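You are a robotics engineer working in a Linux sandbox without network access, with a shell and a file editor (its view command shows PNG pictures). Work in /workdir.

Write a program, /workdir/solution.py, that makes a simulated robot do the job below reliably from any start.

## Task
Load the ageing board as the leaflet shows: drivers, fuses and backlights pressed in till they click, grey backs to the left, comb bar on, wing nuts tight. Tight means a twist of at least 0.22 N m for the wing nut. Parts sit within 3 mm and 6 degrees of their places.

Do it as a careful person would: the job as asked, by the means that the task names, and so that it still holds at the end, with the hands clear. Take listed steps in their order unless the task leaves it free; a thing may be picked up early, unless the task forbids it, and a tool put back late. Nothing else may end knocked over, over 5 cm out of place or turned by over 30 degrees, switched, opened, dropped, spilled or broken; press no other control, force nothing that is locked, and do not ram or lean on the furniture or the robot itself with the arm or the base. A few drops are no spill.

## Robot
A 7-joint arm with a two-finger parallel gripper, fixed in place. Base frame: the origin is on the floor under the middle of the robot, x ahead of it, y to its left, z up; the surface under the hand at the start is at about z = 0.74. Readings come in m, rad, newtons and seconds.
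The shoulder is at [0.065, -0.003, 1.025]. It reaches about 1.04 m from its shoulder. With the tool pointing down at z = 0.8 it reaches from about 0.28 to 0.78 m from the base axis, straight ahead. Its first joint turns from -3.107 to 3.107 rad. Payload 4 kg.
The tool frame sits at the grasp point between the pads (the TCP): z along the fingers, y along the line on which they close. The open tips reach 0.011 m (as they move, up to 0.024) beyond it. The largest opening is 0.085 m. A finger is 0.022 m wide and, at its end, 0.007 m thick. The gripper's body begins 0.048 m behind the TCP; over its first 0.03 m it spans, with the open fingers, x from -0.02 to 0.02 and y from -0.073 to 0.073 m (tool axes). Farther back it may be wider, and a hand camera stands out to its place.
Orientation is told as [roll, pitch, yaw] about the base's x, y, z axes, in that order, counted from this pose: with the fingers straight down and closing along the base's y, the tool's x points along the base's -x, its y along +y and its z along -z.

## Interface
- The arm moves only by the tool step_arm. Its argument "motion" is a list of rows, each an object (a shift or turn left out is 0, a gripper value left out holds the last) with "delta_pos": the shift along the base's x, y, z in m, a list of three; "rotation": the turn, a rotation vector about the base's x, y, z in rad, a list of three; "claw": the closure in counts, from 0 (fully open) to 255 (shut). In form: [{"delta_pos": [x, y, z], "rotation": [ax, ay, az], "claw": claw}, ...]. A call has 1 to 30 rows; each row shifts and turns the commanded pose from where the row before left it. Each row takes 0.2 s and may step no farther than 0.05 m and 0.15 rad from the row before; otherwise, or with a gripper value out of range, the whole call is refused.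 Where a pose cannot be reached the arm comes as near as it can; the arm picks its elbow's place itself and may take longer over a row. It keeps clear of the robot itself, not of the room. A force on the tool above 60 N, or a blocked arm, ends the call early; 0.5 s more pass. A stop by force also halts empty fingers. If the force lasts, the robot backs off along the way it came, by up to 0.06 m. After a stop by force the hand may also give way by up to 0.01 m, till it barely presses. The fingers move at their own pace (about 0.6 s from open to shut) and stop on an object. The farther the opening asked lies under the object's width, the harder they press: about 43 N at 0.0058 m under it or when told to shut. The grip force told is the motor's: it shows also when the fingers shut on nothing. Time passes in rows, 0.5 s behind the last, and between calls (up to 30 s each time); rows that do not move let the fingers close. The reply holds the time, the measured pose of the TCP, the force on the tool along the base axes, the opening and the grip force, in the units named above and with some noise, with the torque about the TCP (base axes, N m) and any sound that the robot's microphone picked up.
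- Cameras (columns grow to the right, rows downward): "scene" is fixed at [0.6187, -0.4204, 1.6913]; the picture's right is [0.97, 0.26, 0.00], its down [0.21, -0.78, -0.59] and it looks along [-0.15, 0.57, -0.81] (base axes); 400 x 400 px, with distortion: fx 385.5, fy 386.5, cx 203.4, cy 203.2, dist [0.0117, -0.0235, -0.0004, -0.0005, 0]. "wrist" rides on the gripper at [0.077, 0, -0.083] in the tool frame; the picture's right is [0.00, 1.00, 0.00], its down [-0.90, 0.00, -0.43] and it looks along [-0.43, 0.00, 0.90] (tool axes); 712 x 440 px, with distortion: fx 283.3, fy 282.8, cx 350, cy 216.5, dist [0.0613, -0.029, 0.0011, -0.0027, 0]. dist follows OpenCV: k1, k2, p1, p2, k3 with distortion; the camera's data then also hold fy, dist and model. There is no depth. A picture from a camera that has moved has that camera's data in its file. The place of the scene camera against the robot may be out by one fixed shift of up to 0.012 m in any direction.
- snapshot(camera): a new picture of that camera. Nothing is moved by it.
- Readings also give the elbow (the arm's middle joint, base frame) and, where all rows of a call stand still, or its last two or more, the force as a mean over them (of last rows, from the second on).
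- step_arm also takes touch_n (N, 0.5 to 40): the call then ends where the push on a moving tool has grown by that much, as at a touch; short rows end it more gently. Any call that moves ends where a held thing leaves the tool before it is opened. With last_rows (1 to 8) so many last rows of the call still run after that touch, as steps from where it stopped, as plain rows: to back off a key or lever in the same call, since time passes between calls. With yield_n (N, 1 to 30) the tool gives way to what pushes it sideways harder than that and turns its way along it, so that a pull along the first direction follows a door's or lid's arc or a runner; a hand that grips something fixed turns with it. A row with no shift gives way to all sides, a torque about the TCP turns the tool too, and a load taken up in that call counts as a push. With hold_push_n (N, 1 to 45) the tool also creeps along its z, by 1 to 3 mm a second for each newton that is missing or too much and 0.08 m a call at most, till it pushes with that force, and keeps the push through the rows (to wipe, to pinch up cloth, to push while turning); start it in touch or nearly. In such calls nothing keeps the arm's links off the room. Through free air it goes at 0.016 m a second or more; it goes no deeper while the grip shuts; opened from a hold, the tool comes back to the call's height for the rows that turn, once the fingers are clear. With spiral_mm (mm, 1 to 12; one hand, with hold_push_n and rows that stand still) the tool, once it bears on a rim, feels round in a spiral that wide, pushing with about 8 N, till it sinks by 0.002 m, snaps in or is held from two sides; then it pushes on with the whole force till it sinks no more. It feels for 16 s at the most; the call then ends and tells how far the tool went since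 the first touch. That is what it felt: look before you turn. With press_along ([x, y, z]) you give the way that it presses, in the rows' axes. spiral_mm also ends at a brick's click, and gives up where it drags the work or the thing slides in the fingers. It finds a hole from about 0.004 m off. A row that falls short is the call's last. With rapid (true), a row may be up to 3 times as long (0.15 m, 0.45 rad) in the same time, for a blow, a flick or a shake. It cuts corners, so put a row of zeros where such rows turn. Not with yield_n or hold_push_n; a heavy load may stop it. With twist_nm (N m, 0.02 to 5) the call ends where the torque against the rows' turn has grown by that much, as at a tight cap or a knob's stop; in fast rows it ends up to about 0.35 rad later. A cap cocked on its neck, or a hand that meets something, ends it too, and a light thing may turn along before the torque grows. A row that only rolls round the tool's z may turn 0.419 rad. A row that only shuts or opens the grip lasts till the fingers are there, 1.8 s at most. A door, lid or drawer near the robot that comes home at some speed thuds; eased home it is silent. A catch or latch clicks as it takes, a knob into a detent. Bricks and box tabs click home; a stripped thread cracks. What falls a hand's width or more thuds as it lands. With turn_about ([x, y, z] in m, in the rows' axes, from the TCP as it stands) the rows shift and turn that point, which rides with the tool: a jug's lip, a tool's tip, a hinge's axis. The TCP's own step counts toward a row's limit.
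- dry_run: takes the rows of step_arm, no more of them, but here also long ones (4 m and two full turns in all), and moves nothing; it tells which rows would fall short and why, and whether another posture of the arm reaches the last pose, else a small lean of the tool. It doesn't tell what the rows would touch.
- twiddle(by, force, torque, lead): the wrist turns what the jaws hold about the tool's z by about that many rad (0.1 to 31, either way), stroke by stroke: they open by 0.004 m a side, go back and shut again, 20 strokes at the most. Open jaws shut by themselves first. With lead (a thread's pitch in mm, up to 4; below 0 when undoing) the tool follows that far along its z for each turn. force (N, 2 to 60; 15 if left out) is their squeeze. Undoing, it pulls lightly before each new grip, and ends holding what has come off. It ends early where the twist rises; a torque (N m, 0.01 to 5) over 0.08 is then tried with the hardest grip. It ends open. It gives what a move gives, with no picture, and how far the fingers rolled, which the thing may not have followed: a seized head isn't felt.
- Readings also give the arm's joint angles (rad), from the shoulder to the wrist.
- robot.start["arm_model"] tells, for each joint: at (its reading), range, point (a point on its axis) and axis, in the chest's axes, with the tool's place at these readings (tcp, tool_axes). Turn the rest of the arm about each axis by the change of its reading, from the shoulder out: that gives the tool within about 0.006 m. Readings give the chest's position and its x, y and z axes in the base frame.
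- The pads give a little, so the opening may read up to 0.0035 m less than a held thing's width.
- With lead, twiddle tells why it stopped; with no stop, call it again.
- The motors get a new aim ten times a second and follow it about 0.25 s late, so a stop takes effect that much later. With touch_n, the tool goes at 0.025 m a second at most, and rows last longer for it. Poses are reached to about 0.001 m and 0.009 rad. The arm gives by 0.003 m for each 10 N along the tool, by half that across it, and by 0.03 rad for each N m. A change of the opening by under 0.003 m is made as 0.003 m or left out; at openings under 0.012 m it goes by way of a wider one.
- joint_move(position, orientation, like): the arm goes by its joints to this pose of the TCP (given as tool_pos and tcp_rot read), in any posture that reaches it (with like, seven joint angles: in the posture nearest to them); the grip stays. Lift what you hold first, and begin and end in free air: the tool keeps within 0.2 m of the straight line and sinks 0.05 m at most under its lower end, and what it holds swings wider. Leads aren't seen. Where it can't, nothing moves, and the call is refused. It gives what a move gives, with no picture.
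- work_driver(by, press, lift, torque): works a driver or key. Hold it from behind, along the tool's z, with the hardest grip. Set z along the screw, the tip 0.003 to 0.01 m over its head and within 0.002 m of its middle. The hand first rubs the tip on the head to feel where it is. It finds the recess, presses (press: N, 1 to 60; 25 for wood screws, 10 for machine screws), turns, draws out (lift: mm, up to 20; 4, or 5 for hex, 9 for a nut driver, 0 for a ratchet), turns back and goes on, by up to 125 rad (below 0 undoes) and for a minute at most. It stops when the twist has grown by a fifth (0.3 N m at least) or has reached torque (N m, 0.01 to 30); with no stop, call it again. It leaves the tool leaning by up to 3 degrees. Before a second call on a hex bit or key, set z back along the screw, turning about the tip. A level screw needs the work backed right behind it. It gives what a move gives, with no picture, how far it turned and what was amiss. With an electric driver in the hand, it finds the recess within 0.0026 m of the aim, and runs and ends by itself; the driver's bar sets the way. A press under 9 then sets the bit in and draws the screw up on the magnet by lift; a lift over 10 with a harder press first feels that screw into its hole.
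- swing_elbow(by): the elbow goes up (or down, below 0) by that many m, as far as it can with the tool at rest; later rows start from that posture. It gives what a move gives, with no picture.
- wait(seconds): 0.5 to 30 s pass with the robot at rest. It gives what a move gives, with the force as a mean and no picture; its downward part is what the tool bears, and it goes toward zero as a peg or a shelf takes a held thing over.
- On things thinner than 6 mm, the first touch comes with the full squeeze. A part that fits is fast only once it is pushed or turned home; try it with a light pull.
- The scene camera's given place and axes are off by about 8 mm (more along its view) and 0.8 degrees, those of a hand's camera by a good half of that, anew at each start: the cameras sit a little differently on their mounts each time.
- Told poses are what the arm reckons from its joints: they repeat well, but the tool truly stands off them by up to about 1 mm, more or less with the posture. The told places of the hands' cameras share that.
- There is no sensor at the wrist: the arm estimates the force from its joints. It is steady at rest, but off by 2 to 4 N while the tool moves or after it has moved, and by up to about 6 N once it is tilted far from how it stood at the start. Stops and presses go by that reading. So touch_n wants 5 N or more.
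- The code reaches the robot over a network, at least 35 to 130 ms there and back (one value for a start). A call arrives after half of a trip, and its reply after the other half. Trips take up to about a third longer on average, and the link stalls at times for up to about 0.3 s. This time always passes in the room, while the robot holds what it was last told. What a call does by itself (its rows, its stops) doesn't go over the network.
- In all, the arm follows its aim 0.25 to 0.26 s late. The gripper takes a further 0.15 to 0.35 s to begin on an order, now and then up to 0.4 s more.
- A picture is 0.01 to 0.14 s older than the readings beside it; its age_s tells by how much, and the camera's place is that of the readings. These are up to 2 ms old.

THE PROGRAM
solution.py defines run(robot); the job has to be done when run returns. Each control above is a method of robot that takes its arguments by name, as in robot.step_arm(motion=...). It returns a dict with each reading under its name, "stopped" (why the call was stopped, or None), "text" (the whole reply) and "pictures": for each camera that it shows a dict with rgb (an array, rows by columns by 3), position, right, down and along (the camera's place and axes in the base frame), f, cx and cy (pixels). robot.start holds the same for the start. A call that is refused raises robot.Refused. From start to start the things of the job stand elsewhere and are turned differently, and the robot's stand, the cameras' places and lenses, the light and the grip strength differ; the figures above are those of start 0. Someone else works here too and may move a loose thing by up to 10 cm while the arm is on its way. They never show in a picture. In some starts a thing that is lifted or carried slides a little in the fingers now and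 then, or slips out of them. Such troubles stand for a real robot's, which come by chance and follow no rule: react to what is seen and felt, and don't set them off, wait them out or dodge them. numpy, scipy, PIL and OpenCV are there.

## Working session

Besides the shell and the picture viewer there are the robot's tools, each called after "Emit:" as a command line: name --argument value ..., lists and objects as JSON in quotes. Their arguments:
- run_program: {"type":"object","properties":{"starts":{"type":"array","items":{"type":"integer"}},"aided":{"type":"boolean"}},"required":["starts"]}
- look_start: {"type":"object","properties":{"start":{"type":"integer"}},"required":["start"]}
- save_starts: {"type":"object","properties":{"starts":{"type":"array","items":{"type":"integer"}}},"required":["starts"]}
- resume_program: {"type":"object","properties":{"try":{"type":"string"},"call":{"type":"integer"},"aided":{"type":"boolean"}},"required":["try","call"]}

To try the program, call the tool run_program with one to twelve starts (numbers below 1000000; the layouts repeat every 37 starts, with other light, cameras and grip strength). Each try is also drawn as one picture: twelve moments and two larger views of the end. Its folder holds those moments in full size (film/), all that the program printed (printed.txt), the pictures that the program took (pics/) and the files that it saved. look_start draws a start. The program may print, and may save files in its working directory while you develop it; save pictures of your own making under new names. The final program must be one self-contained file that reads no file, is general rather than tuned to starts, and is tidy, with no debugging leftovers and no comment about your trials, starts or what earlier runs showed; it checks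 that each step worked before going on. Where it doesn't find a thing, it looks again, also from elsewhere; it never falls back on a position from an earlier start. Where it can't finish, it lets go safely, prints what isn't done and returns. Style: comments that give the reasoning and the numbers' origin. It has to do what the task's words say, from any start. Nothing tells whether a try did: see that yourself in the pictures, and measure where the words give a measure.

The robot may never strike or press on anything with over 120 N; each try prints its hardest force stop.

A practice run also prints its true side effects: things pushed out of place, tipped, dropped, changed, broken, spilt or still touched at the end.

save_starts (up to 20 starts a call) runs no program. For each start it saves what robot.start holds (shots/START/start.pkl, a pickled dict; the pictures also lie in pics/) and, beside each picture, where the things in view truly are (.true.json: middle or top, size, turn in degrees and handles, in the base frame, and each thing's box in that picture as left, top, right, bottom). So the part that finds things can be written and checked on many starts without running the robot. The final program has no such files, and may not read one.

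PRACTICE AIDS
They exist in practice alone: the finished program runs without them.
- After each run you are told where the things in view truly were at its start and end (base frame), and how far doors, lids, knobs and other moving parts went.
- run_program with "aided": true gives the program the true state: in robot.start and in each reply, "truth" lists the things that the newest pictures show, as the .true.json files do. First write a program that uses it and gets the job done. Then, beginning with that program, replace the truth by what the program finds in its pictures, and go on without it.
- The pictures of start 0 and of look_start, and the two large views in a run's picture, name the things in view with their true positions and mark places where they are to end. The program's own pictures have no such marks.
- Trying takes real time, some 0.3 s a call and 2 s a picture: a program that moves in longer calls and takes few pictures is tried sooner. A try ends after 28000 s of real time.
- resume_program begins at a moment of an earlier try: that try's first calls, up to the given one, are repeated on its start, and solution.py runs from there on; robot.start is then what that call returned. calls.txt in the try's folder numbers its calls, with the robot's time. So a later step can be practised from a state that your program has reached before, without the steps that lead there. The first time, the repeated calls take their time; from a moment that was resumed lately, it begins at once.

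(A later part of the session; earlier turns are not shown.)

```bash
cd /workdir && cat src/80_job.py
```

```text
# ---------------------------------------------------------------- the job

class Job:
    CLEAR = 0.016       # a held part's foot is this far over its socket or stud for the last picture

    def __init__(self, robot):
        self.arm, self.bench = Arm(robot), Bench()
        self.mover = Mover(self.arm, self.bench)
        self.eyes = Eyes(self.mover)
        self.undone = ["the whole job"]
        # The part in the hand, its grasp and its pose in the tool frame; where it and the tool were at first.
        self.part = self.grasp = self.held = self.origin = self.first_tool = None

    # Taking and leaving parts.

    def pick(self, part, grasp, least):
        """Takes the part if a last picture bears out at least the given share of its outline."""
        arm, kind = self.arm, part.kind
        for _ in range(2):
            hover = backed(part.pose @ grasp.hand, HOVER)
            # The bar's place along its length shows only at an end, so the camera goes over one.
            aside = hover.shifted(level(hover.x) * 0.075).raised(0.02)
            if kind is BAR and self.mover.possible(aside, hand_boxes(grasp.opening), self.bench.obstacles()):
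                hover = aside
            self.mover.go(hover, grasp.opening)
            pose, share = self.eyes.refit(self.eyes.shoot(), part)
            if share < least:
                raise Trouble(f"the {kind.name} is not where it was")
            moved, part.pose = np.linalg.norm(pose(kind.middle) - part.middle), pose
            if moved < 3 * MM:
                break
        tool = part.pose @ grasp.hand
        if span(backed(tool, HOVER).p - arm.aim.p) > 0.01:
            self.mover.go(backed(tool, HOVER))
        arm.move(backed(tool, HOVER - 0.01))
        # For a thin part that lies flat every tenth of a mm counts, so the tips go down till they touch.
        gap = hand_boxes(grasp.opening)[FINGERS].at(tool).corners()[..., 2].min() - self.bench.under(part.middle)[2]
        further = gap + 2 * MM if gap < 3 * MM and grasp.depth < 6 * MM else 0
        if arm.lower(tool.p[2] - further, 7 if further else 12, rising(tool)) > further + 2.5 * MM:
            raise Trouble(f"something keeps the fingers off the {kind.name}")
        arm.grip(0)
        # Closing centres the part between the pads and squares it to them.
        held = arm.pose.inv() @ part.pose
        centre = held(grasp.hand([0, 0, tip_reach(grasp.width)]))
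        held = held.turned(turn_onto(held.R @ grasp.axis, EY), centre).shifted(-EY * centre[1])
        self.part, self.grasp, self.held, self.origin, self.first_tool = part, grasp, held, part.pose, arm.pose
        part.doubt(part.pose)
        self.check_grip()
        self.mover.rise()
        self.check_grip()

    def check_grip(self):
        if abs(self.arm.width - self.grasp.width) > min(2.5 * MM, self.grasp.width / 2):
            raise Trouble(f"the {self.part.kind.name} is not in the fingers as it should be")

    def carry(self, pose):
        """Brings the held part to the pose."""
        self.mover.go(pose @ self.held.inv(), load=self.part.kind.boxes.at(self.held).grown(2 * MM))
        self.check_grip()

    def let_go(self, pose):
        """Opens the fingers and lifts them off the part, which is now at the pose."""
        self.arm.ease_off()
        self.arm.grip(self.grasp.opening)
        self.part.pose, self.part = pose, None
        self.mover.rise()

    def sink(self, tool, slack):
        """Lowers the held part till it rests. Where it catches more than `slack` over the tool's pose,
        on a holder's rim, a stud's top or the shoulder under its thread, it feels round for the hole."""
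        above = np.inf
        while True:
            before, above = above, self.arm.lower(tool.p[2] - 7 * MM, 7) - 7 * MM
            self.check_grip()
            if above < slack or above > before - 2 * MM:
                return above < slack
            self.arm.press(10, spiral_mm=3)

    def check_hold(self, pressed=False):
        """Takes a picture, and reads from it how the part now sits in the hand."""
        view, before = self.eyes.shoot(), self.held
        self.held = self.eyes.in_hand(view, self.part.kind, before, self.first_tool, pressed)
        for flip in self.part.kind.flips[1:]:
            if np.linalg.norm(turn_between(self.held.R, before.R @ flip.R)) < 1:
                self.origin = self.origin @ flip
                raise Trouble(f"the {self.part.kind.name} is the other way round")
        return view

    def set_down(self, pose):
        """Puts the held part down at the pose, by feel. A holder's mouth can be 25 mm above that.
        A part that has sunk into a holder is placed by it; any other has to be looked at again."""
        part = self.part
        self.carry(pose.raised(0.04))
        self.check_hold()
        tool = pose @ self.held.inv()
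        self.arm.move(tool.raised(0.032))
        sunk = self.sink(tool, 4 * MM)
        self.let_go(pose)
        part.measured = False
        if not (sunk and any(np.allclose(pose.p, holder.p) for holder in self.bench.empty_holders(part))):
            part.doubt(pose)

    def shove(self, part, tool, shift):
        """Pushes a part with the shut finger tips. They feel for the top that it lies on, to stay just over it."""
        arm = self.arm
        part.pushed_at.append(part.middle)
        self.mover.lower_tips(tool, 1.5 * MM)
        arm.ease_off()
        part.doubt(part.pose.shifted(shift * [1, 1, 0]))
        if arm.rows(arm.path([arm.aim.shifted(shift)], 5 * MM), touch_n=15):
            arm.aim = arm.pose
        arm.move(arm.aim.shifted(-3 * MM * unit(shift)))
        self.mover.rise()

    def put_aside(self, tube):
        """Stands a tube that is in the way on the table, with room for the hand all round it."""
        for spot in self.bench.free_spots(tube, tube.middle, 0.1):
            if step := Planner(self.mover, tube, flat_pose(spot)).plan(0):
                try:
                    self.pick(tube, step[0], 0.58)
                    self.set_down(step[1])
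                except Trouble:
                    self.recover(tube)
                return self.eyes.find(tube)
        return False

    def recover(self, part):
        """Frees the hand after a trouble. A part that it still holds goes back where it came from."""
        arm, bench, part = self.arm, self.bench, self.part or part
        arm.ease_off()
        if self.part:
            arm.grip(0)
            now = arm.pose @ self.held
            lifted = np.linalg.norm(now.p - self.origin.p) > 5 * MM
            if lifted and arm.width > 1.5 * MM:
                self.grasp = self.grasp._replace(width=arm.width, opening=max(self.grasp.opening, arm.width + 6 * MM))
                return self.set_down(self.origin)
            part.doubt(part.kind.resting(now.R, bench.under(now(part.kind.middle))) if lifted else self.origin)
            self.part = None
            arm.grip(max(self.grasp.opening, arm.width + 6 * MM))
        elif part.pose:
            part.doubt(part.pose)
        self.mover.rise()

    # Fitting parts.

    def line_up(self, slot, home, pressed):
        """Holds the part just over its slot, by a picture of both. Returns the tool's pose for the
        part's being home."""
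        self.carry(home.raised(slot.depth + self.CLEAR))
        view = self.check_hold(pressed)
        board = self.eyes.board_near(view, slot, slot.kind.boxes.at(self.arm.pose @ self.held))
        tool = board @ self.bench.board.inv() @ home @ self.held.inv()
        self.arm.move(tool.raised(slot.depth + self.CLEAR / 2))
        return tool

    def enter(self, tool, slot):
        """Lowers the part into its socket or onto its stud; if it lands on the rim, it feels round.
        Returns whether it got past the rim."""
        arm, rim = self.arm, tool.p[2] + slot.depth - 0.8 * MM
        arm.lower(max(tool.p[2], rim - 9 * MM), 8)
        self.check_grip()
        if arm.pose.p[2] > rim:
            arm.press(12, spiral_mm=3)
        return arm.pose.p[2] < rim

    def plug(self, tool, slot):
        """Pushes harder step by step till the part clicks. Before the last steps it feels round, in case
        the part stands on the rim after all. Returns whether the part is in its socket, clicked or not."""
        self.enter(tool, slot)
        for force in (20, 28, 35, None, 25, 35):
            self.check_grip()
            if force:
                self.arm.push(force)
            else:
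                self.arm.ease_off()
                self.arm.press(12, spiral_mm=3)
            if self.clicked():
                return True
            off = self.arm.pose.p - tool.p
            if span(off) > 4 * MM or off[2] < -4 * MM:      # beside the socket, or the part turns in the grip
                return False
        return off[2] < slot.depth - 0.8 * MM

    def clicked(self):
        return "snap" in self.arm.sounds or "click" in self.arm.sounds

    def push_home(self, part):
        """Above 36 N a part slides in the grip, so a stiffer one is pushed with the shut finger tips.
        They go on pushing only while they stay on its top."""
        arm, top = self.arm, part.pose @ flat_pose(UP * part.kind.corners[:, 2].max())
        self.mover.touch(top, 8 * MM, part)
        for force in (20, 30, 38, 45, 51):      # a fit takes up to 45 N, and the reading may be 6 N too high
            arm.push(force)
            off = arm.pose.p - top.p - UP * tip_reach(0)
            if self.clicked() or span(off) > 4 * MM or off[2] < -1.5 * MM:
                break
        arm.ease_off()
        self.mover.rise()

    def slide_on(self, tool, slot):
        """A tube or the bar goes down the studs till it rests."""
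        if not self.sink(tool, 12 * MM):     # the part may have slid in the grip by 6 mm, and the bar catch 5 mm up
            return False
        if slot.kind is BAR:
            # One end may still sit on a stud's shoulder, 3 mm high; a wiggle under a light push frees it.
            wiggle = [self.arm.aim.nudged([*mm(1.5 * np.sin(t), 1.5 * np.sin(1.5 * t), 0), 0, 0, 0.012 * np.sin(2.5 * t)])
                      for t in np.linspace(0, 4 * np.pi, 29)[1:]]
            self.arm.press(5, self.arm.path(wiggle))
            self.arm.press(10)
        return True

    def start_thread(self, tool, slot):
        """Gives the nut its first turn as it is held, with a light push, as far as the wrist goes. It may
        be held off its middle, so the hand goes round the nut's axis and not its own."""
        arm = self.arm
        if not self.enter(tool, slot):
            return False
        angles = np.arange(0, -2.6 - arm.joints[6], -0.14)
        arm.press(6, [arm.STILL] + arm.path(arm.aim.turned(UP * angle, arm.aim(self.held.p)) for angle in angles))
        self.check_grip()
        return True

    def run_down(self, nut, home):
        """Screws the nut down in half turns till it is tight. The pads take its 16 mm hub, with the
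        wings between them so that it cannot slip; opened to 48 mm they pass round the wings."""
        arm, hub, wide = self.arm, 16 * MM, 48 * MM
        last = bearing(home.p) - 60 * DEG       # the hand's yaw at the end of each stroke
        height, stroke = nut.pose.p[2] - home.p[2], (bearing(nut.pose.x) - last - 0.1) % np.pi + 0.1
        for count in range(24):     # about 12 are needed
            height -= PITCH * stroke / (2 * np.pi)
            tool = Pose(home.p + UP * (max(height, 0) + 3.5 * MM + tip_reach(hub)), hand_axes(heading(last + stroke)))
            if count:
                arm.roll(np.pi, 0.4)
            else:
                self.mover.go(tool.raised(0.025), wide)
            arm.move(tool, step=0.015)
            arm.grip(0)
            try:
                if abs(arm.width - hub) > 3 * MM:
                    raise Trouble("the wing nut is not on its stud")
                while (left := wrap(stance(arm.aim)[0] - last - 1) + 1) > 0.05:
                    if arm.roll(-left, twist_nm=0.3) and self.tighten():
                        return
            finally:
                arm.grip(wide)
            stroke = wrap(stance(arm.aim)[0] - last) + np.pi
        raise Trouble("the wing nut does not get tight")

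    def tighten(self):
        """Turns on in small steps and reads the twist at rest after each. A reading is off by up to
        0.15 N m, so the mean of three has to reach twice the 0.22 N m that count as tight."""
        arm, twists = self.arm, []
        for _ in range(25):
            arm.rows(arm.roll_rows(-0.04, 0.05) + [arm.STILL] * 2)
            twists.append(arm.reply["wrist_torque"][2])
            if sum(twists[-3:]) / 3 > 2 * 0.22:
                return True
            if len(twists) >= 5 and sum(twists[-3:]) / 3 < 0.2:     # the stop was only noise
                break
        return False

    def insert(self, slot, home):
        """Gets the held part into its socket or onto its stud, and lets go of it."""
        arm = self.arm
        method = {TUBE: self.slide_on, BAR: self.slide_on, NUT: self.start_thread}.get(slot.kind, self.plug)
        for tries in range(3):
            tool = self.line_up(slot, home, tries > 0)
            if method(tool, slot):
                now = arm.pose @ self.held
                return self.let_go(Pose([*home.p[:2], now.p[2]], now.R) if slot.kind is NUT else home)
            arm.ease_off()
            arm.move(arm.aim.raised(tool.p[2] + slot.depth + self.CLEAR - arm.aim.p[2]), step=0.01)
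        raise Trouble(f"the {slot.name} does not go in")

    def is_down(self, part, home):
        """Whether a part in its slot needs no more pushing. A shoulder or a backlight can hold an
        end of the bar up by 3 to 5 mm, which a touch beside each stud shows."""
        if part.kind is not BAR:
            return self.clicked() or not part.kind.clicks
        heights = []
        for x in STUDS:
            heights.append(self.mover.touch(home @ flat_pose(mm(0.8 * x, 0, 14)), 8 * MM, part))
            self.mover.rise()
        return np.abs(heights).max() < 1.6 * MM

    def secure(self, part, slot, home):
        """Sees to it that a part in its slot is tight or all the way down, and is still there with the hand off it."""
        if part.kind is NUT:
            self.run_down(part, home)
            return self.mover.rise()
        if part.kind.clicks and not self.clicked():
            self.push_home(part)
        if not self.is_down(part, home):
            raise Trouble(f"the {slot.name} is not all the way down")
        if not self.eyes.confirm(part):
            raise Trouble(f"the {slot.name} has not stayed in its place")

    def advance(self, part, slot, chance, stir):
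        """Takes the part one step on its way to the slot. Returns whether it is there now."""
        home = self.bench.board @ slot.pose
        off = part.middle - home(part.kind.middle)
        inside = span(off) < 3 * MM and part.pose.tilt < 6 * DEG and off[2] < (slot.depth if part.kind is NUT else 3 * MM)
        if not (inside and self.is_down(part, home)):
            planner = Planner(self.mover, part, home)
            push = planner.topple() or stir and planner.shove()
            step = None if push else planner.plan(chance)
            if not (push or step) and (tube := planner.blocker()) and self.put_aside(tube):
                return False
            if step is None and (push := push or planner.shove()):
                self.shove(part, *push)
                return False
            if step is None:
                raise Trouble(f"the {slot.name} cannot be gripped where it lies")
            grasp, goal = step
            self.arm.sounds = ""
            self.pick(part, grasp, 0.35 if chance else 0.58)       # after a trouble its pose is fresh
            if not np.allclose(goal.p, home.p):
                self.set_down(goal)
                return False
            self.insert(slot, goal)
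        self.secure(part, slot, home)
        return True

    def load(self, slot):
        """Brings a part of the right kind and colour to the slot, starting afresh after each trouble.
        Returns whether that worked."""
        spare = [p for p in self.bench.parts if (p.kind, p.colour, p.fitted) == (slot.kind, slot.colour, False)]
        if not spare:
            raise Trouble(f"there is no part for the {slot.name}")
        part, troubles, upset = min(spare, key=lambda p: (p.given_up, p.pose is None)), 0, False
        self.arm.sounds = ""
        for _ in range(30):
            try:
                stir = upset and troubles == 5      # a part that gives much trouble is shifted first
                if upset:
                    self.recover(part)
                upset = False
                if troubles > 7 or part.pose is None and not self.eyes.find(part):
                    break
                if self.advance(part, slot, 0.5 * troubles, stir):
                    part.fitted = True
                    self.undone.remove(slot.name)
                    return True
            except TROUBLES as trouble:
                print(f"At the {slot.name}: {trouble}.")
                troubles, upset = troubles + 1, True
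        if upset:
            self.recover(part)
        part.given_up += 1
        return False

    def work(self):
        self.eyes.survey()
        slots = leaflet_steps(self.bench.zone_colours)
        self.undone = [slot.name for slot in slots]
        for part in self.bench.parts:
            with contextlib.suppress(*TROUBLES):        # it is looked for again when its turn comes
                self.eyes.find(part)
        for kind, waiting in itertools.groupby(slots, key=lambda slot: slot.kind):
            # A part that has fallen in among its like may come free only when they are gone.
            for _ in range(2):
                waiting = [slot for slot in waiting if not self.load(slot)]
            if waiting:
                raise Trouble(f"the {waiting[0].name} could not be fitted")

    def put_back(self):
        """A part that is still held goes back where it came from; failing that, it is lowered till it touches."""
        with contextlib.suppress(Trouble):
            if self.part:
                self.recover(self.part)
        if self.part:
            self.arm.lower(self.bench.table, 7)
            self.let_go(self.arm.pose @ self.held)

    def withdraw(self):
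        self.arm.move(self.arm.aim.raised(max(0, self.bench.table + 0.25 - self.arm.aim.p[2])))


def run(robot):
    job = Job(robot)
    for step in (job.work, job.put_back, job.withdraw):
        try:
            step()
        except Exception as trouble:        # whatever it is, the hand still has to let go and get clear
            print(f"Stopped: {trouble}.")
    print("Not done: " + ", ".join(job.undone) if job.undone else "The board is loaded.")
```

```bash
cd /workdir && cat src/60_plan.py
```

```text
# ---------------------------------------------------------------- ways and grasps

HOVER = 0.035       # the hand takes its last picture this far over a grasp


class Mover:
    """Takes the hand, and what it holds, from pose to pose without touching anything."""

    def __init__(self, arm, bench):
        self.arm, self.bench = arm, bench

    def possible(self, pose, hand, obstacles, strain=0.6):
        """Whether the arm reaches the pose without much strain, and it and `hand` are clear there."""
        kinematics = self.arm.kinematics
        return (kinematics.strain(pose.p, pose.R) < strain
                and not (hand.at(pose) + kinematics.forearm(pose)).meets(obstacles))

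    def accessible(self, pose, hand, obstacles):
        """Whether the pose is possible, and the arm is also long enough to come down to it over the tallest part."""
        return self.possible(pose, hand, obstacles) and self.possible(pose.raised(0.1), hand, obstacles, 1.5)

    def ways(self, start, goal, hand, floor, strain=2.5):
        """Sweeps from over the start to over the goal that go no higher than they must, nor lower than
        `floor` over the table. They keep 12 mm from all that is known, and from a layer of 22 mm on the
        table, where someone may have put something. Nothing overhangs, so higher is always clear too."""
        obstacles = (self.bench.obstacles(margin=0) + self.bench.layer(22)).grown(12 * MM)
        start, goal = (p.raised(max(0, self.bench.table + floor - p.p[2])) for p in (start, goal))
        for bulge in (0, -0.08, 0.08, -0.16, 0.16):
            poses = sweep(start, goal, bulge)
            lifts = [bisect.bisect(range(40), False, key=lambda cm: not hand.at(p.raised(cm / 100)).meets(obstacles))
                     if hand.at(p).meets(obstacles) else 0 for p in poses]
            # The arm lags by over a row and cuts corners, so it rises three poses early and sinks as late.
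            poses = [p.raised(cm / 100) for p, cm in zip(poses, maximum_filter1d(lifts, 7))]
            if not strain or all(self.possible(p, hand, obstacles, strain) for p in poses[::-2]):
                yield poses

    def best_way(self, start, goal, hand, load, **options):
        """The first way there is, or, with a part in the hand, the one on which a fall does least harm:
        the further it falls the further it bounces, in among the fixtures or over the table's edge."""
        def harm(way):
            points = np.array([pose(load.p[0]) for pose in way])
            fall, among = points[:, 2] - self.bench.table, self.bench.height_under(points) > self.bench.table
            return (fall + 0.1 * among + 10 * np.maximum(0.04 + 0.6 * fall - self.bench.inland(points), 0)).sum()

        for floor in (0, 0.15, 0.3):
            ways = self.ways(start, goal, hand, floor, **options)
            if way := min(ways, key=harm, default=None) if len(load.p) else next(ways, None):
                return way
        return None

    def unwind(self):
        """Goes by the joints into an easy posture, high over everything. With the hand leaning
        50 degrees out there the wrist is nearly straight, so it can flip back without a wide swing."""
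        arm, out = self.arm, level(self.arm.aim.p)
        with contextlib.suppress(Trouble):      # a twisted arm may not get all the way
            arm.move(arm.aim.raised(max(0, self.bench.table + 0.35 - arm.aim.p[2])))
        pose = Pose(0.7 * out + UP * (self.bench.table + 0.42), hand_axes(out, 50 * DEG))
        arm.joint_move(pose, arm.joints)
        arm.joint_move(pose, arm.kinematics.angles(pose.p, pose.R))

    def go(self, goal, opening=None, load=Boxes.around()):
        arm = self.arm
        arm.raise_elbow()
        if arm.twisted:
            self.unwind()
        hand = hand_boxes(arm.width) + hand_boxes(opening or arm.width) + load
        # If there is no direct way, the hand goes by way of an easy pose half way round. On the way
        # there the strain only gets less.
        out = level(level(arm.aim.p) + level(goal.p))
        easy = Pose(0.5 * out + UP * (self.bench.table + 0.12), hand_axes(out))
        ways = [self.best_way(arm.aim, goal, hand, load)]
        if ways[0] is None:
            ways = [self.best_way(arm.aim, easy, hand, load, strain=None), self.best_way(easy, goal, hand, load)]
        if None in ways:
            raise Trouble("there is no clear way for the hand")
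        for way in ways:
            if way[0].p[2] > arm.aim.p[2] + MM:
                arm.move(way[0])
            for leg in np.array_split(np.arange(1, len(way)), (len(way) + 10) // 12):
                arm.move(*(way[k] for k in leg), opening=opening)
                arm.raise_elbow()
        if arm.aim.p[2] > goal.p[2] + 2 * MM:
            arm.move(goal, step=0.03)

    def rise(self):
        """Draws the fingers up from where they are, by more than the deepest holder's 25 mm."""
        self.arm.move(backed(self.arm.aim, HOVER), step=0.013)

    def tip_poses(self, place, part=None):
        """The poses, the easiest first, with the shut finger tips on a place (a pose) of the part."""
        obstacles = self.bench.obstacles(part)
        for lean, yaws in ((0, (0, 90, 180, 270)), *((lean, range(15, 360, 30)) for lean in (0, 25, -25, 45))):
            tools = [tips_at(hand_axes(heading(bearing(place.y) + yaw * DEG), lean * DEG), place.p) for yaw in yaws]
            for tool in sorted(tools, key=lambda t: self.arm.kinematics.strain(t.p, t.R)):
                if self.accessible(tool.raised(2 * MM), hand_boxes(MM), obstacles):
                    yield tool

    def lower_tips(self, tool, scope):
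        """Lowers the shut finger tips from `scope` above the pose to `scope` below it. Returns how far
        above it they met something."""
        self.go(tool.raised(scope + 0.01), MM)
        return self.arm.lower(tool.p[2] - scope, 7) - scope

    def touch(self, place, scope, part=None):
        for tool in self.tip_poses(place, part):
            return self.lower_tips(tool, scope)
        raise Trouble("there is no room for the finger tips")


# hand: the tool's pose in the part's frame. axis: the part's direction that closing turns square to
# the pads. opening: of the fingers before and after the grip. depth: how far inside its rim the
# worse pad bears on the part.
Grasp = namedtuple("Grasp", "cost hand axis width opening depth")
LEANS = np.arange(-40, 66, 5) * DEG     # with more the camera (below 0) or the wrist would touch the table
SHIFTS = [(aside, up) for aside in (0, -4, 4, -8, 8, -12, 12) for up in (0, 2.5, 5)] + [(0, 8), (-6, 8), (6, 8)]


def closing_lines(kind, pose, axis):
    """The lines to close along for a grip, each with the part's direction that ends up on it, and
    how far the part is askew then. A slight tilt is ignored. A part with thin edges that has
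    rolled over onto one of them is also taken with level fingers, and friction holds it askew."""
    for own in np.unique(np.round([s * twin.R @ axis for twin in kind.twins for s in (1, -1)], 6) + 0.0, axis=0):
        y = pose.R @ own
        if abs(y[2]) < np.sin(50 * DEG):
            yield y if abs(y[2]) > 0.08 else level(y), own, 0
        if axis is EX and kind in (NUT, CARD) and 0.08 < abs(y[2]) < 0.5:
            yield level(y), level(y) @ pose.R, y[2]


def pad_depth(kind, faces, hand, width):
    """How far inside its rim the worse pad bears on its face of the part. It is 0 if that is
    under 1.5 mm, where a pad rides over the edge, or if more of the hand touches the part."""
    seen, boxes = hand.inv(), hand_boxes(width)
    depth = min(np.minimum(11 * MM - np.abs(x), tip_reach(width) - z).max(initial=0)
                for x, _, z in (seen(face).T for face in faces))
    part = kind.boxes.at(seen)
    bad = depth < 1.5 * MM or boxes[FINGERS].grown(-0.7 * MM * EY).meets(part) or boxes[BEHIND].meets(part.grown(2 * MM))
    return 0 if bad else depth


def grasps_of(kind, pose, floor, grips, shifts):
    """The grasps of a part that lies in this pose on a top at the height `floor`: each grip at
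    each lean, and shifted aside and upwards by each pair of `shifts` (mm)."""
    for rank, (axis, thickness, point, bite) in enumerate(grips):
        centre = pose(point)
        bite = min(bite, centre[2] - floor - 0.6 * MM)
        for y, square, skew in closing_lines(kind, pose, axis):
            width = np.ptp(kind.corners @ square) if skew else thickness
            faces = [kind.shell[np.abs((kind.shell - point) @ square - side * width) < 0.7 * MM] for side in (0.5, -0.5)]
            for lean in LEANS:
                R = hand_axes(np.cross(y, -UP), lean)
                R = turn(turn_onto(R[:, 1], y)) @ R
                # A leaning pad (22 mm wide) holds with its lower corner, which goes `bite` deep.
                sin = abs(np.sin(lean))
                x = max(0, 11 * MM - bite * sin) * min(1, 2 * sin)
                reach = (bite - (11 * MM - x) * sin) / np.cos(lean)
                tool = pose_with(R, [-np.sign(lean) * x, 0, tip_reach(width) - reach], centre)
                ways = np.array([level(np.cross(y, UP)), rising(tool)]) * MM
                for aside, up in shifts:
                    hand = pose.inv() @ tool.shifted([aside, up] @ ways)
                    depth = pad_depth(kind, faces, hand, width)
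                    if depth:
                        cost = 0.8 * min(rank, 2) + 4 * skew ** 2 + (3.5 * MM / depth) ** 2 + 0.08 * (abs(aside) + up)
                        yield Grasp(cost, hand, square, width, max(width + 5.5 * MM, 14 * MM), depth)


@functools.cache
def resting_grasps(kind, way):
    return list(grasps_of(kind, kind.resting(kind.lies[way], np.zeros(3)), 0, kind.grips, SHIFTS[:15]))


class Planner:
    """Finds how to take a part and where to put it, so that it gets to its slot in the end.

    The fingers close along a level line, and the hand leans about that line. A part that lies
    on its side is taken with a lean one way and stood up with a lean the other way. If that
    cannot be done in one go, the part is first put on a free spot or in an empty holder.
    """

    REGRASP = 1.5       # the cost of one more grasp; a hand that leans by 70 degrees costs as much
    DETOUR = 2          # the cost of carrying the part a metre further

    def __init__(self, mover, part, home, without=()):
        self.mover, self.bench, self.part, self.kind, self.home = mover, mover.bench, part, part.kind, home
        self.obstacles = self.bench.obstacles(part, *without)

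    def spots(self):
        return self.bench.free_spots(self.part, self.home.p)

    def works(self, grasp, pose):
        """Whether the hand can be in this grasp of the part at this pose, and can rise from there."""
        tool, hand = pose @ grasp.hand, hand_boxes(grasp.opening) + hand_boxes(grasp.width)
        return (self.mover.possible(tool, hand, self.obstacles)
                and not hand.at(backed(tool, 0.015)).meets(self.obstacles)
                and self.mover.possible(backed(tool, 0.035).raised(0.065), hand, self.obstacles, 1.5))

    def efforts(self, grasps, poses):
        """For each pose of the part and each grasp a quick figure that is least with the fingers down
        and the arm at ease; infinite if it is out of the question."""
        axes, points = np.array([g.hand.R for g in grasps]), np.array([g.hand.p for g in grasps])
        corners = np.array([g.hand(hand_boxes(g.opening)[LOWEST].corners().reshape(-1, 3)) for g in grasps])
        efforts = np.full((len(poses), len(grasps)), np.inf)
        for row, pose in zip(efforts, poses):
            x, y, z = (pose.R[2] @ axes).T
            lean = np.arctan2(x, -z)
            k = np.flatnonzero((np.abs(y) < 0.77) & (np.abs(lean - LEANS.mean()) < 58 * DEG))
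            k = k[(corners[k] @ pose.R[2]).min(1) + pose.p[2] > self.bench.table]
            if len(k):
                strain = self.mover.arm.kinematics.strain(pose(points[k]), pose.R @ axes[k])
                row[k] = np.where(strain < 0.6, lean[k] ** 2 + 8 * y[k] ** 2 + 2 * strain, np.inf)
        return efforts

    def stages(self):
        """Where the part can be put in between: the pose it then rests in, the number of that way
        of lying, and the poses to let it go in, each with a cost."""
        kind = self.kind
        for spot, (way, rest) in itertools.product(self.spots, enumerate(kind.rests)):
            upright = rest[2, 2] > 0.99
            if kind is NUT and abs(rest[2, 2]) < 0.1:       # on its side it would roll
                continue
            # A nut tips over only at 44 degrees, so it falls onto its foot from 28.
            tilts = {0: 0} if kind is not NUT else {0: 0, 15: 0.2, 28: 0.6} if upright else {0: 1}
            tilts.update({-tilt: cost for tilt, cost in tilts.items()})
            for yaw in range(0, 360 // len(kind.twins) if upright else 360, 30):
                R = turn(UP * (bearing(spot) + yaw * DEG)) @ rest
                # Where the finger tips stand out under the part, it may fall the last 3 mm.
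                yield kind.resting(R, spot), way, [(kind.resting(R @ turn(EX * tilt * DEG), spot + 3 * MM * UP), cost)
                                                   for tilt, cost in tilts.items()]
        for pose in self.bench.empty_holders(self.part):
            yield pose, len(kind.lies) - 1, [(pose, 0.5)]

    def search(self, own, stages):
        """The cheapest way home by the stages: its cost, its first grasp and the pose that this leads to.
        The costs are the quick figures; only the grasps of the way that looks best are tested in full."""
        kind, home = self.kind, len(stages) + 1
        sets = [own] + [resting_grasps(kind, way) for way in range(len(kind.lies) * bool(stages))]
        grasps, owner = sum(sets, []), np.repeat(np.arange(len(sets)), [len(s) for s in sets])
        starts = [self.part.pose] + [rest for rest, _, _ in stages]
        take = self.efforts(grasps, starts) + [g.cost for g in grasps]
        take[owner != np.array([[0]] + [[way + 1] for _, way, _ in stages])] = np.inf
        # Each end is a pose to take the part to, the number of the start that follows, and a cost.
        ends = [(self.home @ twin, home, 0) for twin in kind.twins]
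        ends += [(pose @ twin, k + 1, cost + self.REGRASP) for k, (_, _, releases) in enumerate(stages)
                 for pose, cost in releases for twin in kind.twins]
        # As a last resort a part that is propped up goes to a free spot as it is, and lies down there.
        if stages and not self.bench.laid_flat(kind, starts[0]) and not self.part.seated:
            ends += [(kind.resting(turn(UP * yaw * DEG) @ starts[0].R, spot).raised(4 * MM), home, 15)
                     for spot in self.spots for yaw in range(0, 360, 60)]
        poses, following, costs = zip(*ends)
        detours = [span(pose.p - starts[0].p) + span(pose.p - self.home.p) - span(starts[0].p - self.home.p)
                   for pose in poses]
        leave = self.efforts(grasps, poses) + (costs + self.DETOUR * np.array(detours))[:, None]
        # A part that is held less than 5 mm deep turns between the pads when it is pressed in.
        leave[:len(kind.twins)] += [np.inf if -g.hand.z[2] < np.cos(kind.slant) else 6 * (kind.clicks and g.depth < 5 * MM)
                                    for g in grasps]
        works = functools.cache(lambda g, pose: self.works(grasps[g], pose))
        while True:
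            value = np.append(np.full(home, np.inf), 0)
            for _ in range(4 if stages else 1):
                onward = leave + value[list(following), None]
                value[:home] = (take + onward.min(0)).min(1)
            if value[0] == np.inf:
                return np.inf, None, None
            start, steps = 0, []
            while start != home and len(steps) < 4:
                best = (take[start] + onward.min(0)).argmin()
                end = onward[:, best].argmin()
                # Each grasp between these two poses that is found wanting is struck out.
                for g in np.argsort(take[start] + leave[end]):
                    if np.isinf(take[start, g] + leave[end, g]):
                        break
                    if not works(g, starts[start]):
                        take[start, g] = np.inf
                    elif not works(g, poses[end]):
                        leave[end, g] = np.inf
                    else:
                        break
                steps.append(np.isfinite(take[start, best] + leave[end, best]) and (grasps[best], poses[end]))
                start = following[end]
            if all(steps):
                return value[0], *steps[0]

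    def plan(self, chance):
        """The next grasp and the pose to take the part to, or None. The search widens till it finds
        a cheap way. `chance` (0 or more) shuffles the grasps' order by that much, so that a grasp
        that has failed is not tried for ever."""
        kind, pose, floor = self.kind, self.part.pose, self.bench.under(self.part.middle)[2]
        for grips, shifts, staged, cheap in ((kind.grips, SHIFTS[:2], False, 2.5), (kind.grips, SHIFTS, True, 9),
                                             (kind.grips + kind.spare_grips, SHIFTS, True, np.inf)):
            own = [grasp._replace(cost=grasp.cost + chance * np.random.random())
                   for grasp in grasps_of(kind, pose, floor, grips, shifts) if self.works(grasp, pose)]
            cost, grasp, end = self.search(own, list(self.stages()) if staged else []) if own else (np.inf,) * 3
            if cost < cheap:
                wide = grasp._replace(opening=max(grasp.opening, grasp.width + 10 * MM))
                return wide if self.works(wide, pose) and self.works(wide, end) else grasp, end
        return None

    def blocker(self):
        """A tube that stands in the way of every plan, or None. Far out the hand has to lean, and
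        cannot get at a part behind the tubes."""
        tubes = [p for p in self.bench.parts if p.kind is TUBE and p is not self.part and p.pose and not p.fitted]
        tubes.sort(key=lambda tube: span(tube.middle - self.part.middle))
        for some in [[tube] for tube in tubes] + [tubes] * (len(tubes) > 1):
            if Planner(self.mover, self.part, self.home, some).plan(0):
                return some[0]
        return None

    # Where a part cannot be gripped, it is pushed with the shut finger tips. Such a push is given as the
    # tool's pose at its start and a shift.

    def topple(self):
        """A nut on its side rolls till one wing touches the table, too low for a pad. A stroke down
        on the other wing, beyond the hub, tips it onto both."""
        pose = self.part.pose
        if (self.kind is NUT and abs(pose.z[2]) < 0.35 and 0.1 < abs(pose.x[2]) < 0.6
                and self.part.pushes_near(self.part.middle) < 1.2):
            wing = pose(mm(18 * np.sign(pose.x[2]), 0, 24))
            shift = 4 * MM * level(pose.z) + UP * (pose(NUT.corners)[:, 2].min() + MM - wing[2])
            for tool in self.mover.tip_poses(flat_pose(wing, bearing(pose.z)).shifted(shift + 7 * MM * UP), self.part):
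                return tool.shifted(-shift), shift
        return None

    def openness(self, point):
        """The share of the directions in which the fingers could close on the part at the point."""
        width = min(2 * self.kind.radius, 0.04) + 6 * MM
        hand, near = hand_boxes(width), self.obstacles.near(point, 0.3)

        def clear(yaw, lean):
            tips = point + UP * (1.5 * MM + 11 * MM * np.sin(lean))
            return self.mover.possible(pose_with(hand_axes(heading(yaw), lean), UP * tip_reach(width), tips), hand, near)

        return np.mean([any(clear((yaw + back) * DEG, lean * DEG) for lean in (0, 25, 45) for back in (0, 180))
                        for yaw in range(0, 180, 20)])

    def escapes(self):
        """Level shifts, the best first, that take the part to where the hand has more room, or at least
        towards the open table; but not back to where it has been pushed from."""
        kind, bench, middle = self.kind, self.bench, self.part.middle
        solid = (bench.known(self.part) + bench.tops()).near(middle, kind.radius + 0.15).grown(-1.5 * MM)
        points, shifts = self.part.pose(kind.shell[::12]), {}
        for way in map(heading, np.arange(0, 360, 15) * DEG):
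            # It slides till more of it runs into something; a little further, that may turn it aside.
            free = next((d for d in np.arange(0, 0.12, 3 * MM)
                         if solid.holds(points + d * way).sum() > solid.holds(points).sum() + 2), 0.12)
            for distance in {min(free + 0.01, limit) for limit in (0.02, 0.04, 0.07, 0.12)}:
                end = bench.under(middle + min(distance, free) * way)
                if free > 4 * MM and bench.inland(points + distance * way).min() > min(bench.inland(points).min(), 0.05):
                    shifts[self.openness(end) - 2 * min((span(end - spot) for spot in self.spots), default=0)
                           - 0.3 * self.part.pushes_near(end) + 0.05 * np.random.random()] = distance * way
        return [shifts[worth] for worth in sorted(shifts, reverse=True)]

    def pushers(self, way, point):
        """Tool axes, the most upright first, for a push along `way` from near the point. A flat side of
        the tips faces the part. The hand may lean any way, but over the part by 50 degrees at most, or it would jam it."""
        tilts = [0 * UP] + [heading(side * DEG) * lean * DEG for lean in range(12, 61, 12) for side in range(0, 360, 15)]
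        axes = [turn(tilt) @ hand_axes(heading(bearing(way) + yaw * DEG)) for tilt in tilts for yaw in (0, 90, 180, 270)]
        tools = [tips_at(R, point) for R in axes if R[:, 2] @ way > np.tan(50 * DEG) * R[2, 2]]
        strains = self.mover.arm.kinematics.strain(np.array([t.p for t in tools]), np.array([t.R for t in tools]))
        near = self.obstacles.near(point, 0.4)
        return [t.R for t, strain in zip(tools, strains) if strain < 0.6 and not hand_boxes(MM).at(t).meets(near)]

    def shove(self):
        """A level push that takes the part clear, or None. One through its middle turns it least."""
        kind, pose, middle, hand = self.kind, self.part.pose, self.part.middle, hand_boxes(MM)
        if self.part.seated or kind is TUBE and pose.tilt < 15 * DEG:
            return None
        body, corners = kind.boxes.at(pose).grown(2 * MM), pose(kind.corners)
        heights = [z for z in corners[:, 2].min() + mm(1, 5, 12, 26) if z < corners[:, 2].max() - 1.5 * MM]
        tries = [(k + 6 * abs(aside), shift, aside) for k, shift in enumerate(self.escapes()) for aside in (0, 1, -1)]
        for _, shift, aside in sorted(tries, key=lambda t: t[0]) if heights else ():
            way = unit(shift)
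            tips = middle * [1, 1, 0] + 0.4 * aside * kind.radius * np.cross(UP, way)
            behind = tips + way * (((corners - middle) @ way).min() - 8 * MM) + UP * (heights[-1] + 2 * MM)
            for R, z in itertools.product(self.pushers(way, behind)[:40], heights):
                tool = tips_at(R, tips + UP * z)
                back = bisect.bisect(range(250), False, key=lambda n: not hand.at(tool.shifted(-n * MM * way)).meets(body))
                tool = tool.shifted(-back * MM * way)
                if back and all(self.mover.accessible(tool.shifted(some).raised(2 * MM), hand, self.obstacles)
                                for some in np.linspace(0, shift, 10)):
                    return tool, shift
        return None
```

```bash
cd /workdir && cat src/10_geom.py src/30_arm.py
```

```text
import bisect
import contextlib
import functools
import itertools
from collections import namedtuple

import cv2
import numpy as np
from scipy.ndimage import maximum_filter1d
from scipy.spatial import ConvexHull
from scipy.spatial.transform import Rotation

MM = 1e-3
DEG = np.pi / 180
EX, EY, UP = np.eye(3)


class Trouble(Exception):
    """A step did not come out as it should."""


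TROUBLES = (Trouble, IndexError, ValueError, cv2.error)     # an odd picture can also upset the arithmetic


# ---------------------------------------------------------------- geometry

def turn(vector):
    """The rotation matrix of a rotation vector."""
    return cv2.Rodrigues(np.asarray(vector, float))[0]


def turn_between(a, b):
    """The rotation vector (base axes) that takes orientation a to orientation b."""
    return Rotation.from_matrix(b @ a.T).as_rotvec()


def turn_onto(a, b):
    """The smallest rotation vector that takes direction a to direction b."""
    across = np.cross(a, b)
    return unit(across) * np.arctan2(np.linalg.norm(across), a @ b)


def unit(v):
    return np.asarray(v, float) / (np.linalg.norm(v) + 1e-12)


def level(v):
    """The horizontal unit vector under v."""
    return unit([v[0], v[1], 0.0])


def heading(angle):
    return np.array([np.cos(angle), np.sin(angle), 0.0])


def bearing(v):
    return float(np.arctan2(v[1], v[0]))


def span(v):
    """The horizontal length of v, or of each row of v."""
    return np.linalg.norm(np.asarray(v)[..., :2], axis=-1)


def wrap(angle):
    return (angle + np.pi) % (2 * np.pi) - np.pi


def mm(*lengths):
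    return np.array(lengths, float) * MM


class Pose:
    """A rigid frame: origin p and axes R (columns). pose(x) maps points out of the frame."""

    def __init__(self, p=(0, 0, 0), R=np.eye(3)):
        self.p, self.R = np.array(p, float), np.array(R, float)
        self.x, self.y, self.z = self.R.T

    def __call__(self, points):
        return np.asarray(points, float) @ self.R.T + self.p

    def __matmul__(self, other):
        return Pose(self(other.p), self.R @ other.R)

    def inv(self):
        return Pose(-self.R.T @ self.p, self.R.T)

    def shifted(self, d):
        return Pose(self.p + d, self.R)

    def raised(self, height):
        return self.shifted(UP * height)

    def nudged(self, x):
        """Shifted by x[:3] and turned by x[3:6] about its origin, both in the outer axes."""
        return Pose(self.p + x[:3], turn(x[3:6]) @ self.R)

    def turned(self, vector, about):
        R = turn(vector)
        return Pose(about + R @ (self.p - about), R @ self.R)

    @property
    def tilt(self):
        return np.arccos(np.clip(self.z[2], -1, 1))


def flat_pose(p, yaw=0.0):
    return Pose(p, turn(UP * yaw))


def pose_with(R, local, point):
    """The pose with axes R whose own point `local` lies at `point`."""
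    return Pose(point - R @ local, R)


def box(xs, ys, zs):
    """The corners of a box whose limits are given in mm."""
    return mm(*itertools.product(xs, ys, zs))


def centred(x, y, half_x, half_y, zs):
    return box((x - half_x, x + half_x), (y - half_y, y + half_y), zs)


def rod(x, y, zs, radius):
    """The corners of an upright 24-sided prism that stands for a cylinder (mm)."""
    return mm(*[(x + radius * np.cos(a), y + radius * np.sin(a), z) for z in zs for a in np.arange(24) * np.pi / 12])


class Boxes:
    """Oriented boxes, as arrays of their middles, axes and half sizes."""

    def __init__(self, p, R, half):
        self.p, self.R, self.half = p, R, half

    @staticmethod
    def around(*solids):
        """One box along the frame's axes round each list of corners."""
        low, high = (np.array([f(s, axis=0) for s in solids]).reshape(-1, 3) for f in (np.min, np.max))
        return Boxes((low + high) / 2, np.tile(np.eye(3), (len(solids), 1, 1)), (high - low) / 2)

    @staticmethod
    def join(sets):
        sets = [Boxes.around(), *sets]
        return Boxes(*(np.concatenate([getattr(s, name) for s in sets]) for name in ("p", "R", "half")))

    def __add__(self, other):
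        return Boxes.join([self, other])

    def __getitem__(self, index):
        return Boxes(self.p[index], self.R[index], self.half[index])

    def at(self, pose):
        return Boxes(pose(self.p), pose.R @ self.R, self.half)

    def grown(self, margin):
        return Boxes(self.p, self.R, np.maximum(self.half + margin, 0))

    def extent(self):
        """Half sizes along the outer axes."""
        return np.einsum("nij,nj->ni", np.abs(self.R), self.half)

    def corners(self):
        signs = np.array(list(itertools.product((-1, 1), repeat=3)))
        return self.p[:, None] + np.einsum("nij,nkj->nki", self.R, signs * self.half[:, None])

    def planes(self):
        """For each box six rows (normal, offset); inside, normal . point + offset < 0 for all."""
        normals = np.concatenate([self.R, -self.R], axis=2).transpose(0, 2, 1)
        offsets = -np.einsum("nki,ni->nk", normals, self.p) - np.tile(self.half, 2)
        return list(np.concatenate([normals, offsets[..., None]], axis=2))

    def distance(self, points):
        """From each point to the nearest box; 0 inside one."""
        local = np.einsum("nij,mni->mnj", self.R, points[:, None] - self.p)
        return np.linalg.norm(np.maximum(np.abs(local) - self.half, 0), axis=2).min(1, initial=np.inf)

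    def holds(self, points):
        return self.distance(points) == 0

    def near(self, point, radius):
        return self[(np.abs(self.p - point) < self.extent() + radius).all(1)]

    def meets(self, other):
        """Whether any two boxes of the two sets overlap (separating axis test)."""
        i, j = np.nonzero((np.abs(self.p[:, None] - other.p) < self.extent()[:, None] + other.extent()).all(2))
        A, B = self.R[i].transpose(0, 2, 1), other.R[j].transpose(0, 2, 1)
        axes = np.concatenate([A, B, np.cross(A[:, :, None], B[:, None]).reshape(-1, 9, 3)], axis=1)
        apart = np.abs(axes @ (self.p[i] - other.p[j])[..., None])
        room = np.abs(axes @ self.R[i]) @ self.half[i, :, None] + np.abs(axes @ other.R[j]) @ other.half[j, :, None]
        return bool((apart <= room + 1e-9).all(1).any())


# ---------------------------------------------------------------- the arm

TOOL_DOWN = np.diag([-1.0, 1.0, -1.0])      # the tool's axes at roll = pitch = yaw = 0
DOWN = [0.0, 0.0, -1.0]
FULL_OPEN = 0.0853
WRIST = 0.31                                # from the TCP back to where the wrist bends (arm_model)
CAMERA = np.array([0.077, 0.0, -0.083])     # the hand camera's place in the tool frame


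def tip_reach(width):
    """How far the finger tips stand beyond the TCP. The fingers swing on 57.5 mm links, which
    gives the stated 11 mm when open and 24 mm when shut."""
    return np.sqrt(0.0575 ** 2 - (width / 2 - 0.0056) ** 2) - 0.033


@functools.lru_cache(maxsize=256)
def hand_boxes(width):
    """The hand in the tool frame, as measured by lowering it onto a stud: for each finger the pad, two
    steps of its backing and its link; then the knuckles, the gripper's body, the round wrist (two boxes
    crosswise), the hand camera and the arm's own camera housing."""
    y, tip, body = width / 2 / MM, tip_reach(width) / MM, 63 + 10 * (width / FULL_OPEN) ** 2
    fingers = [box((-x, x), (s * (y + inner), s * (y + outer)), (tip - back, tip - front)) for s in (-1, 1)
               for x, inner, outer, front, back in ((11, 0, 7.5, 0, 39), (11, 3, 11.5, 6, 13), (13.5, 3, 15.5, 13, 39),
                                                    (16, 1, 33, 39, 59))]
    return Boxes.around(*fingers, centred(0, 0, 16, min(y + 42, body), (-50, tip - 59)),
                        centred(0, 0, 20, body, (-78, -48)),
                        centred(0, 0, 50, 36, (-360, -76)), centred(0, 0, 36, 50, (-360, -76)),
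                        box((40, 105), (-28, 28), (-112, -57)), box((40, 86), (-45, 45), (-190, -135)))


# Of the hand's boxes: the fingers, all behind them, what the hand camera sees, and what may be lowest.
FINGERS, BEHIND, IN_VIEW, LOWEST = slice(8), slice(8, None), slice(10), [0, 4, 10, 12]


def hand_axes(side, lean=0.0):
    """Tool axes with the camera on the level side `side`; lean > 0 swings the fingers that way."""
    x = level(side)
    y = np.cross(-UP, x)
    return turn(y * lean) @ np.column_stack([x, y, -UP])


def tips_at(R, point):
    """The tool's pose with axes R that has the shut finger tips (22 by 15 mm) standing on the point.
    If they lean, they stand on a corner."""
    return pose_with(R, UP * tip_reach(0), point + UP * (np.abs(R[2, :2]) @ mm(11, 7.5)))


def rising(tool):
    """The steepest way up that slides along the pads' faces."""
    return unit(UP - tool.y[2] * tool.y)


def backed(tool, distance):
    return tool.shifted(distance * rising(tool))


def stance(pose):
    """The yaw and lean of hand_axes that come nearest to the pose, and the turn left over."""
    side = level(np.cross(pose.y, -UP))
    lean = np.arctan2(pose.z @ side, -pose.z[2])
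    return bearing(side), lean, hand_axes(side, lean).T @ pose.R


def sweep(a, b, bulge, step=0.03, swing=0.12):
    """Poses on the way from a to b. The wrist goes round the base on an arc, which bulges outwards by
    so much. The hand yaws the way round that keeps its camera from passing the robot's side, where
    the last joint ends."""
    ends = []
    for pose in (a, b):
        yaw, lean, rest = stance(pose)
        wrist = pose.p - WRIST * pose.z
        ends.append([span(wrist), bearing(wrist), pose.p[2], wrap(yaw - bearing(wrist)), lean,
                     *Rotation.from_matrix(rest).as_rotvec()])

    def poses(count):
        for k, (radius, out, z, yaw, lean, *rest) in enumerate(np.linspace(*ends, count + 1)):
            R, radius = hand_axes(heading(out + yaw), lean) @ turn(rest), radius + bulge * np.sin(np.pi * k / count)
            yield Pose([*(radius * heading(out) + WRIST * R[:, 2])[:2], z], R)

    trial = list(poses(10))
    pace = max(max(np.linalg.norm(q.p - p.p) / step, np.linalg.norm(turn_between(p.R, q.R)) / swing)
               for p, q in zip(trial, trial[1:]))
    return list(poses(int(10 * pace) + 1))


class Kinematics:
    """The arm's joint angles with the elbow at its highest, where the third joint is at 0."""

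    def __init__(self, start):
        chest = Pose(start["chest position"], np.array(start["chest axes"]).T)
        first, shoulder, _, elbow, _, wrist, _ = chest(start["arm_model"]["point"])
        self.shoulder = np.append(first[:2], shoulder[2])
        self.upper, self.lower = np.linalg.norm(elbow - shoulder), np.linalg.norm(wrist - elbow)

    def angles(self, p, R):
        """The seven angles for a tool pose, or for arrays of poses; NaN where the arm is too short."""
        x, y, z = np.moveaxis(p - WRIST * R[..., 2] - self.shoulder, -1, 0)
        bend = (x * x + y * y + z * z - self.upper ** 2 - self.lower ** 2) / (2 * self.upper * self.lower)
        q1, q4 = np.arctan2(y, x), np.arccos(np.where(np.abs(bend) < 1, bend, np.nan))
        q2 = np.arctan2(np.hypot(x, y), z) - np.arctan2(self.lower * np.sin(q4), self.upper + self.lower * np.cos(q4))
        # The last three joints are the Euler angles of the tool in a frame whose z is the forearm.
        forearm = Rotation.from_euler("ZY", np.nan_to_num(np.stack([q1, q2 + q4], -1))).as_matrix()
        M = forearm.swapaxes(-1, -2) @ R
        return np.stack([q1, q2, 0 * q1, q4, -np.arctan2(M[..., 1, 2], M[..., 0, 2]),
                         np.arccos(np.clip(M[..., 2, 2], -1, 1)), np.arctan2(M[..., 2, 1], M[..., 2, 0])], -1)

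    def strain(self, p, R):
        """Grows as the joints near their ends, and is infinite at them. A nearly straight elbow cannot
        follow small corrections, and a nearly straight wrist may flip over."""
        q = self.angles(p, R)[..., 3:]
        outside = np.abs(q - [1.475, 0, 1.1, 0]) - [0.775, 1.6, 0.6, 2.4]       # of the ranges that are easy
        strain = 0.05 * (q[..., 1] ** 2 + q[..., 3] ** 2) + np.maximum(outside, 0) @ [2, 2, 3, 2]
        return np.where((outside < [0.2, 0.5, 0.25, 0.5]).all(-1), strain, np.inf)

    def forearm(self, tool):
        """A box round the arm from the elbow to the wrist."""
        q = self.angles(tool.p, tool.R)
        frame = Pose(tool.p - WRIST * tool.z, turn(UP * q[0]) @ turn(EY * (q[1] + q[3])))
        return Boxes.around(box((-50, 50), (-50, 50), (-self.lower / MM, 0))).at(frame)


class Arm:
    """Moves by poses instead of rows, and keeps the last readings and the sounds heard.

    The arm follows its commanded pose with a dead band of 1 mm and 0.009 rad. Rows are counted
    from that commanded pose, so it is tracked here as `aim`; counting from the measured pose
    would add the dead band twice.
    """

    STILL = {"delta_pos": [0.0, 0.0, 0.0]}
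    GIVE, SWAY = 0.46 * MM, 0.15 * MM       # the arm yields upwards and outwards by this for each newton of a push

    def __init__(self, robot):
        self.robot, self.reply = robot, robot.start
        self.kinematics = Kinematics(robot.start)
        self.aim, self.sounds = self.pose, ""

    @property
    def pose(self):
        return Pose(self.reply["tool_pos"],
                    Rotation.from_euler("xyz", self.reply["tcp_rot"]).as_matrix() @ TOOL_DOWN)

    @property
    def width(self):
        return self.reply["width"]

    @property
    def force(self):
        return np.array(self.reply.get("mean force", self.reply["contact_force"]))

    @property
    def joints(self):
        return np.array(self.reply["joint angles"])

    def call(self, name, **arguments):
        try:
            self.reply = getattr(self.robot, name)(**arguments)
        except self.robot.Refused as refusal:
            raise Trouble(f"{name} was refused: {refusal}") from None
        self.sounds += str(self.reply.get("heard", ""))
        return self.reply["stopped"]

    def rows(self, rows, **options):
        """Runs rows in as many calls as they need. Returns why it stopped early, or None."""
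        for k in range(0, len(rows), 30):
            for row in rows[k:k + 30]:
                self.aim = self.aim.nudged(row.get("delta_pos", [0.0] * 3) + row.get("rotation", [0.0] * 3))
            stopped = self.call("step_arm", motion=rows[k:k + 30], **options)
            if "out of reach" in self.reply["text"]:
                self.aim = self.pose
                raise Trouble("the arm does not reach")
            if stopped:
                return stopped
        return None

    def path(self, poses, step=0.048, swing=0.148):
        """Rows from the commanded pose through the given poses in straight lines."""
        rows, last = [], self.aim
        for pose in poses:
            shift, rotation = pose.p - last.p, turn_between(last.R, pose.R)
            n = int(max(np.linalg.norm(shift) / step, np.linalg.norm(rotation) / swing)) + 1
            rows += [{"delta_pos": (shift / n).tolist(), "rotation": (rotation / n).tolist()}] * n
            last = pose
        return rows

    def move(self, *poses, step=0.048, opening=None):
        """A move through free air."""
        rows = self.path(poses, step) + [self.STILL] * 3       # the arm takes a second to settle
        if opening is not None:
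            rows[0] = dict(rows[0], claw=self.claw(opening))
        stopped = self.rows(rows)
        off = np.concatenate([self.pose.p - self.aim.p, turn_between(self.aim.R, self.pose.R)])
        if stopped:
            self.aim = self.pose
            raise Trouble(f"a move was stopped: {stopped}")
        # Beyond the dead band the commanded pose is not where it was thought to be.
        if np.linalg.norm(off[:3]) > 2.5 * MM or np.linalg.norm(off[3:]) > 0.025:
            self.aim = self.pose
        else:
            self.aim = self.aim.nudged(0.2 * off)

    def lower(self, z, touch, way=UP):
        """Goes down along the line `way` to the height z, or till it meets `touch` newtons. Returns by
        how much it stayed above z."""
        def level_with(height):
            return self.aim.shifted(way * (height - self.aim.p[2]) / way[2])

        if self.rows(self.path([level_with(z)], 4 * MM), touch_n=touch):
            self.aim = level_with(self.pose.p[2])
        return self.pose.p[2] - z

    def press(self, force, rows=(STILL,) * 5, **options):
        """Pushes straight down through the rows. Returns why it stopped early, or None.
        A spiral leaves the aim where the tool is."""
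        stopped = self.rows(list(rows), hold_push_n=force, press_along=DOWN, **options)
        base = self.pose if options else self.aim
        self.aim = base.raised(self.pose.p[2] - self.GIVE * self.force[2] - base.p[2])
        return stopped

    @staticmethod
    def roll_rows(angle, pace):
        n = int(abs(angle) / pace) + 1
        return [{"rotation": [0.0, 0.0, angle / n]}] * n

    def roll(self, angle, pace=0.14, **options):
        """Turns about the upright by `pace` rad a row. Returns why it stopped early, or None."""
        stopped = self.rows(self.roll_rows(angle, pace), **options)
        if stopped:
            self.aim = self.pose
        return stopped

    def push(self, force):
        """Brings the downward push to `force`. Unlike a press it does not follow a thing that gives way,
        and it makes up for the sway, which would jam a part in its socket."""
        shift = (self.force[2] - force) * (self.GIVE * UP + self.SWAY * level(self.aim.p))
        self.rows(self.path([self.aim.shifted(shift)], 4 * MM) + [self.STILL] * 3)

    def ease_off(self):
        """Takes the push away without pulling. Up to 4 N may be the reading's own error."""
        for _ in range(3):
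            if self.force[2] > 4:
                self.push(2)

    def raise_elbow(self):
        """Rows let the elbow drift sideways, and in the end the wrist's joints run out of travel."""
        if abs(self.joints[2]) > 0.45 and self.joints[1] > 0.2:
            self.call("swing_elbow", by=0.3)

    @property
    def twisted(self):
        """Whether the wrist has flipped over, which turns its first and last joints by half a turn."""
        return np.abs(self.joints - self.kinematics.angles(self.aim.p, self.aim.R))[4:].max() > 2

    def joint_move(self, pose, like):
        angles = Rotation.from_matrix(pose.R @ TOOL_DOWN).as_euler("xyz")
        self.call("joint_move", position=pose.p.tolist(), orientation=angles.tolist(), like=list(map(float, like)))
        self.aim = self.pose

    @staticmethod
    def claw(opening):
        return int(np.clip(round((FULL_OPEN - opening) * 3000), 0, 255))    # 3 counts to the mm

    def grip(self, opening):
        self.rows([{"claw": self.claw(opening)}, self.STILL])
```

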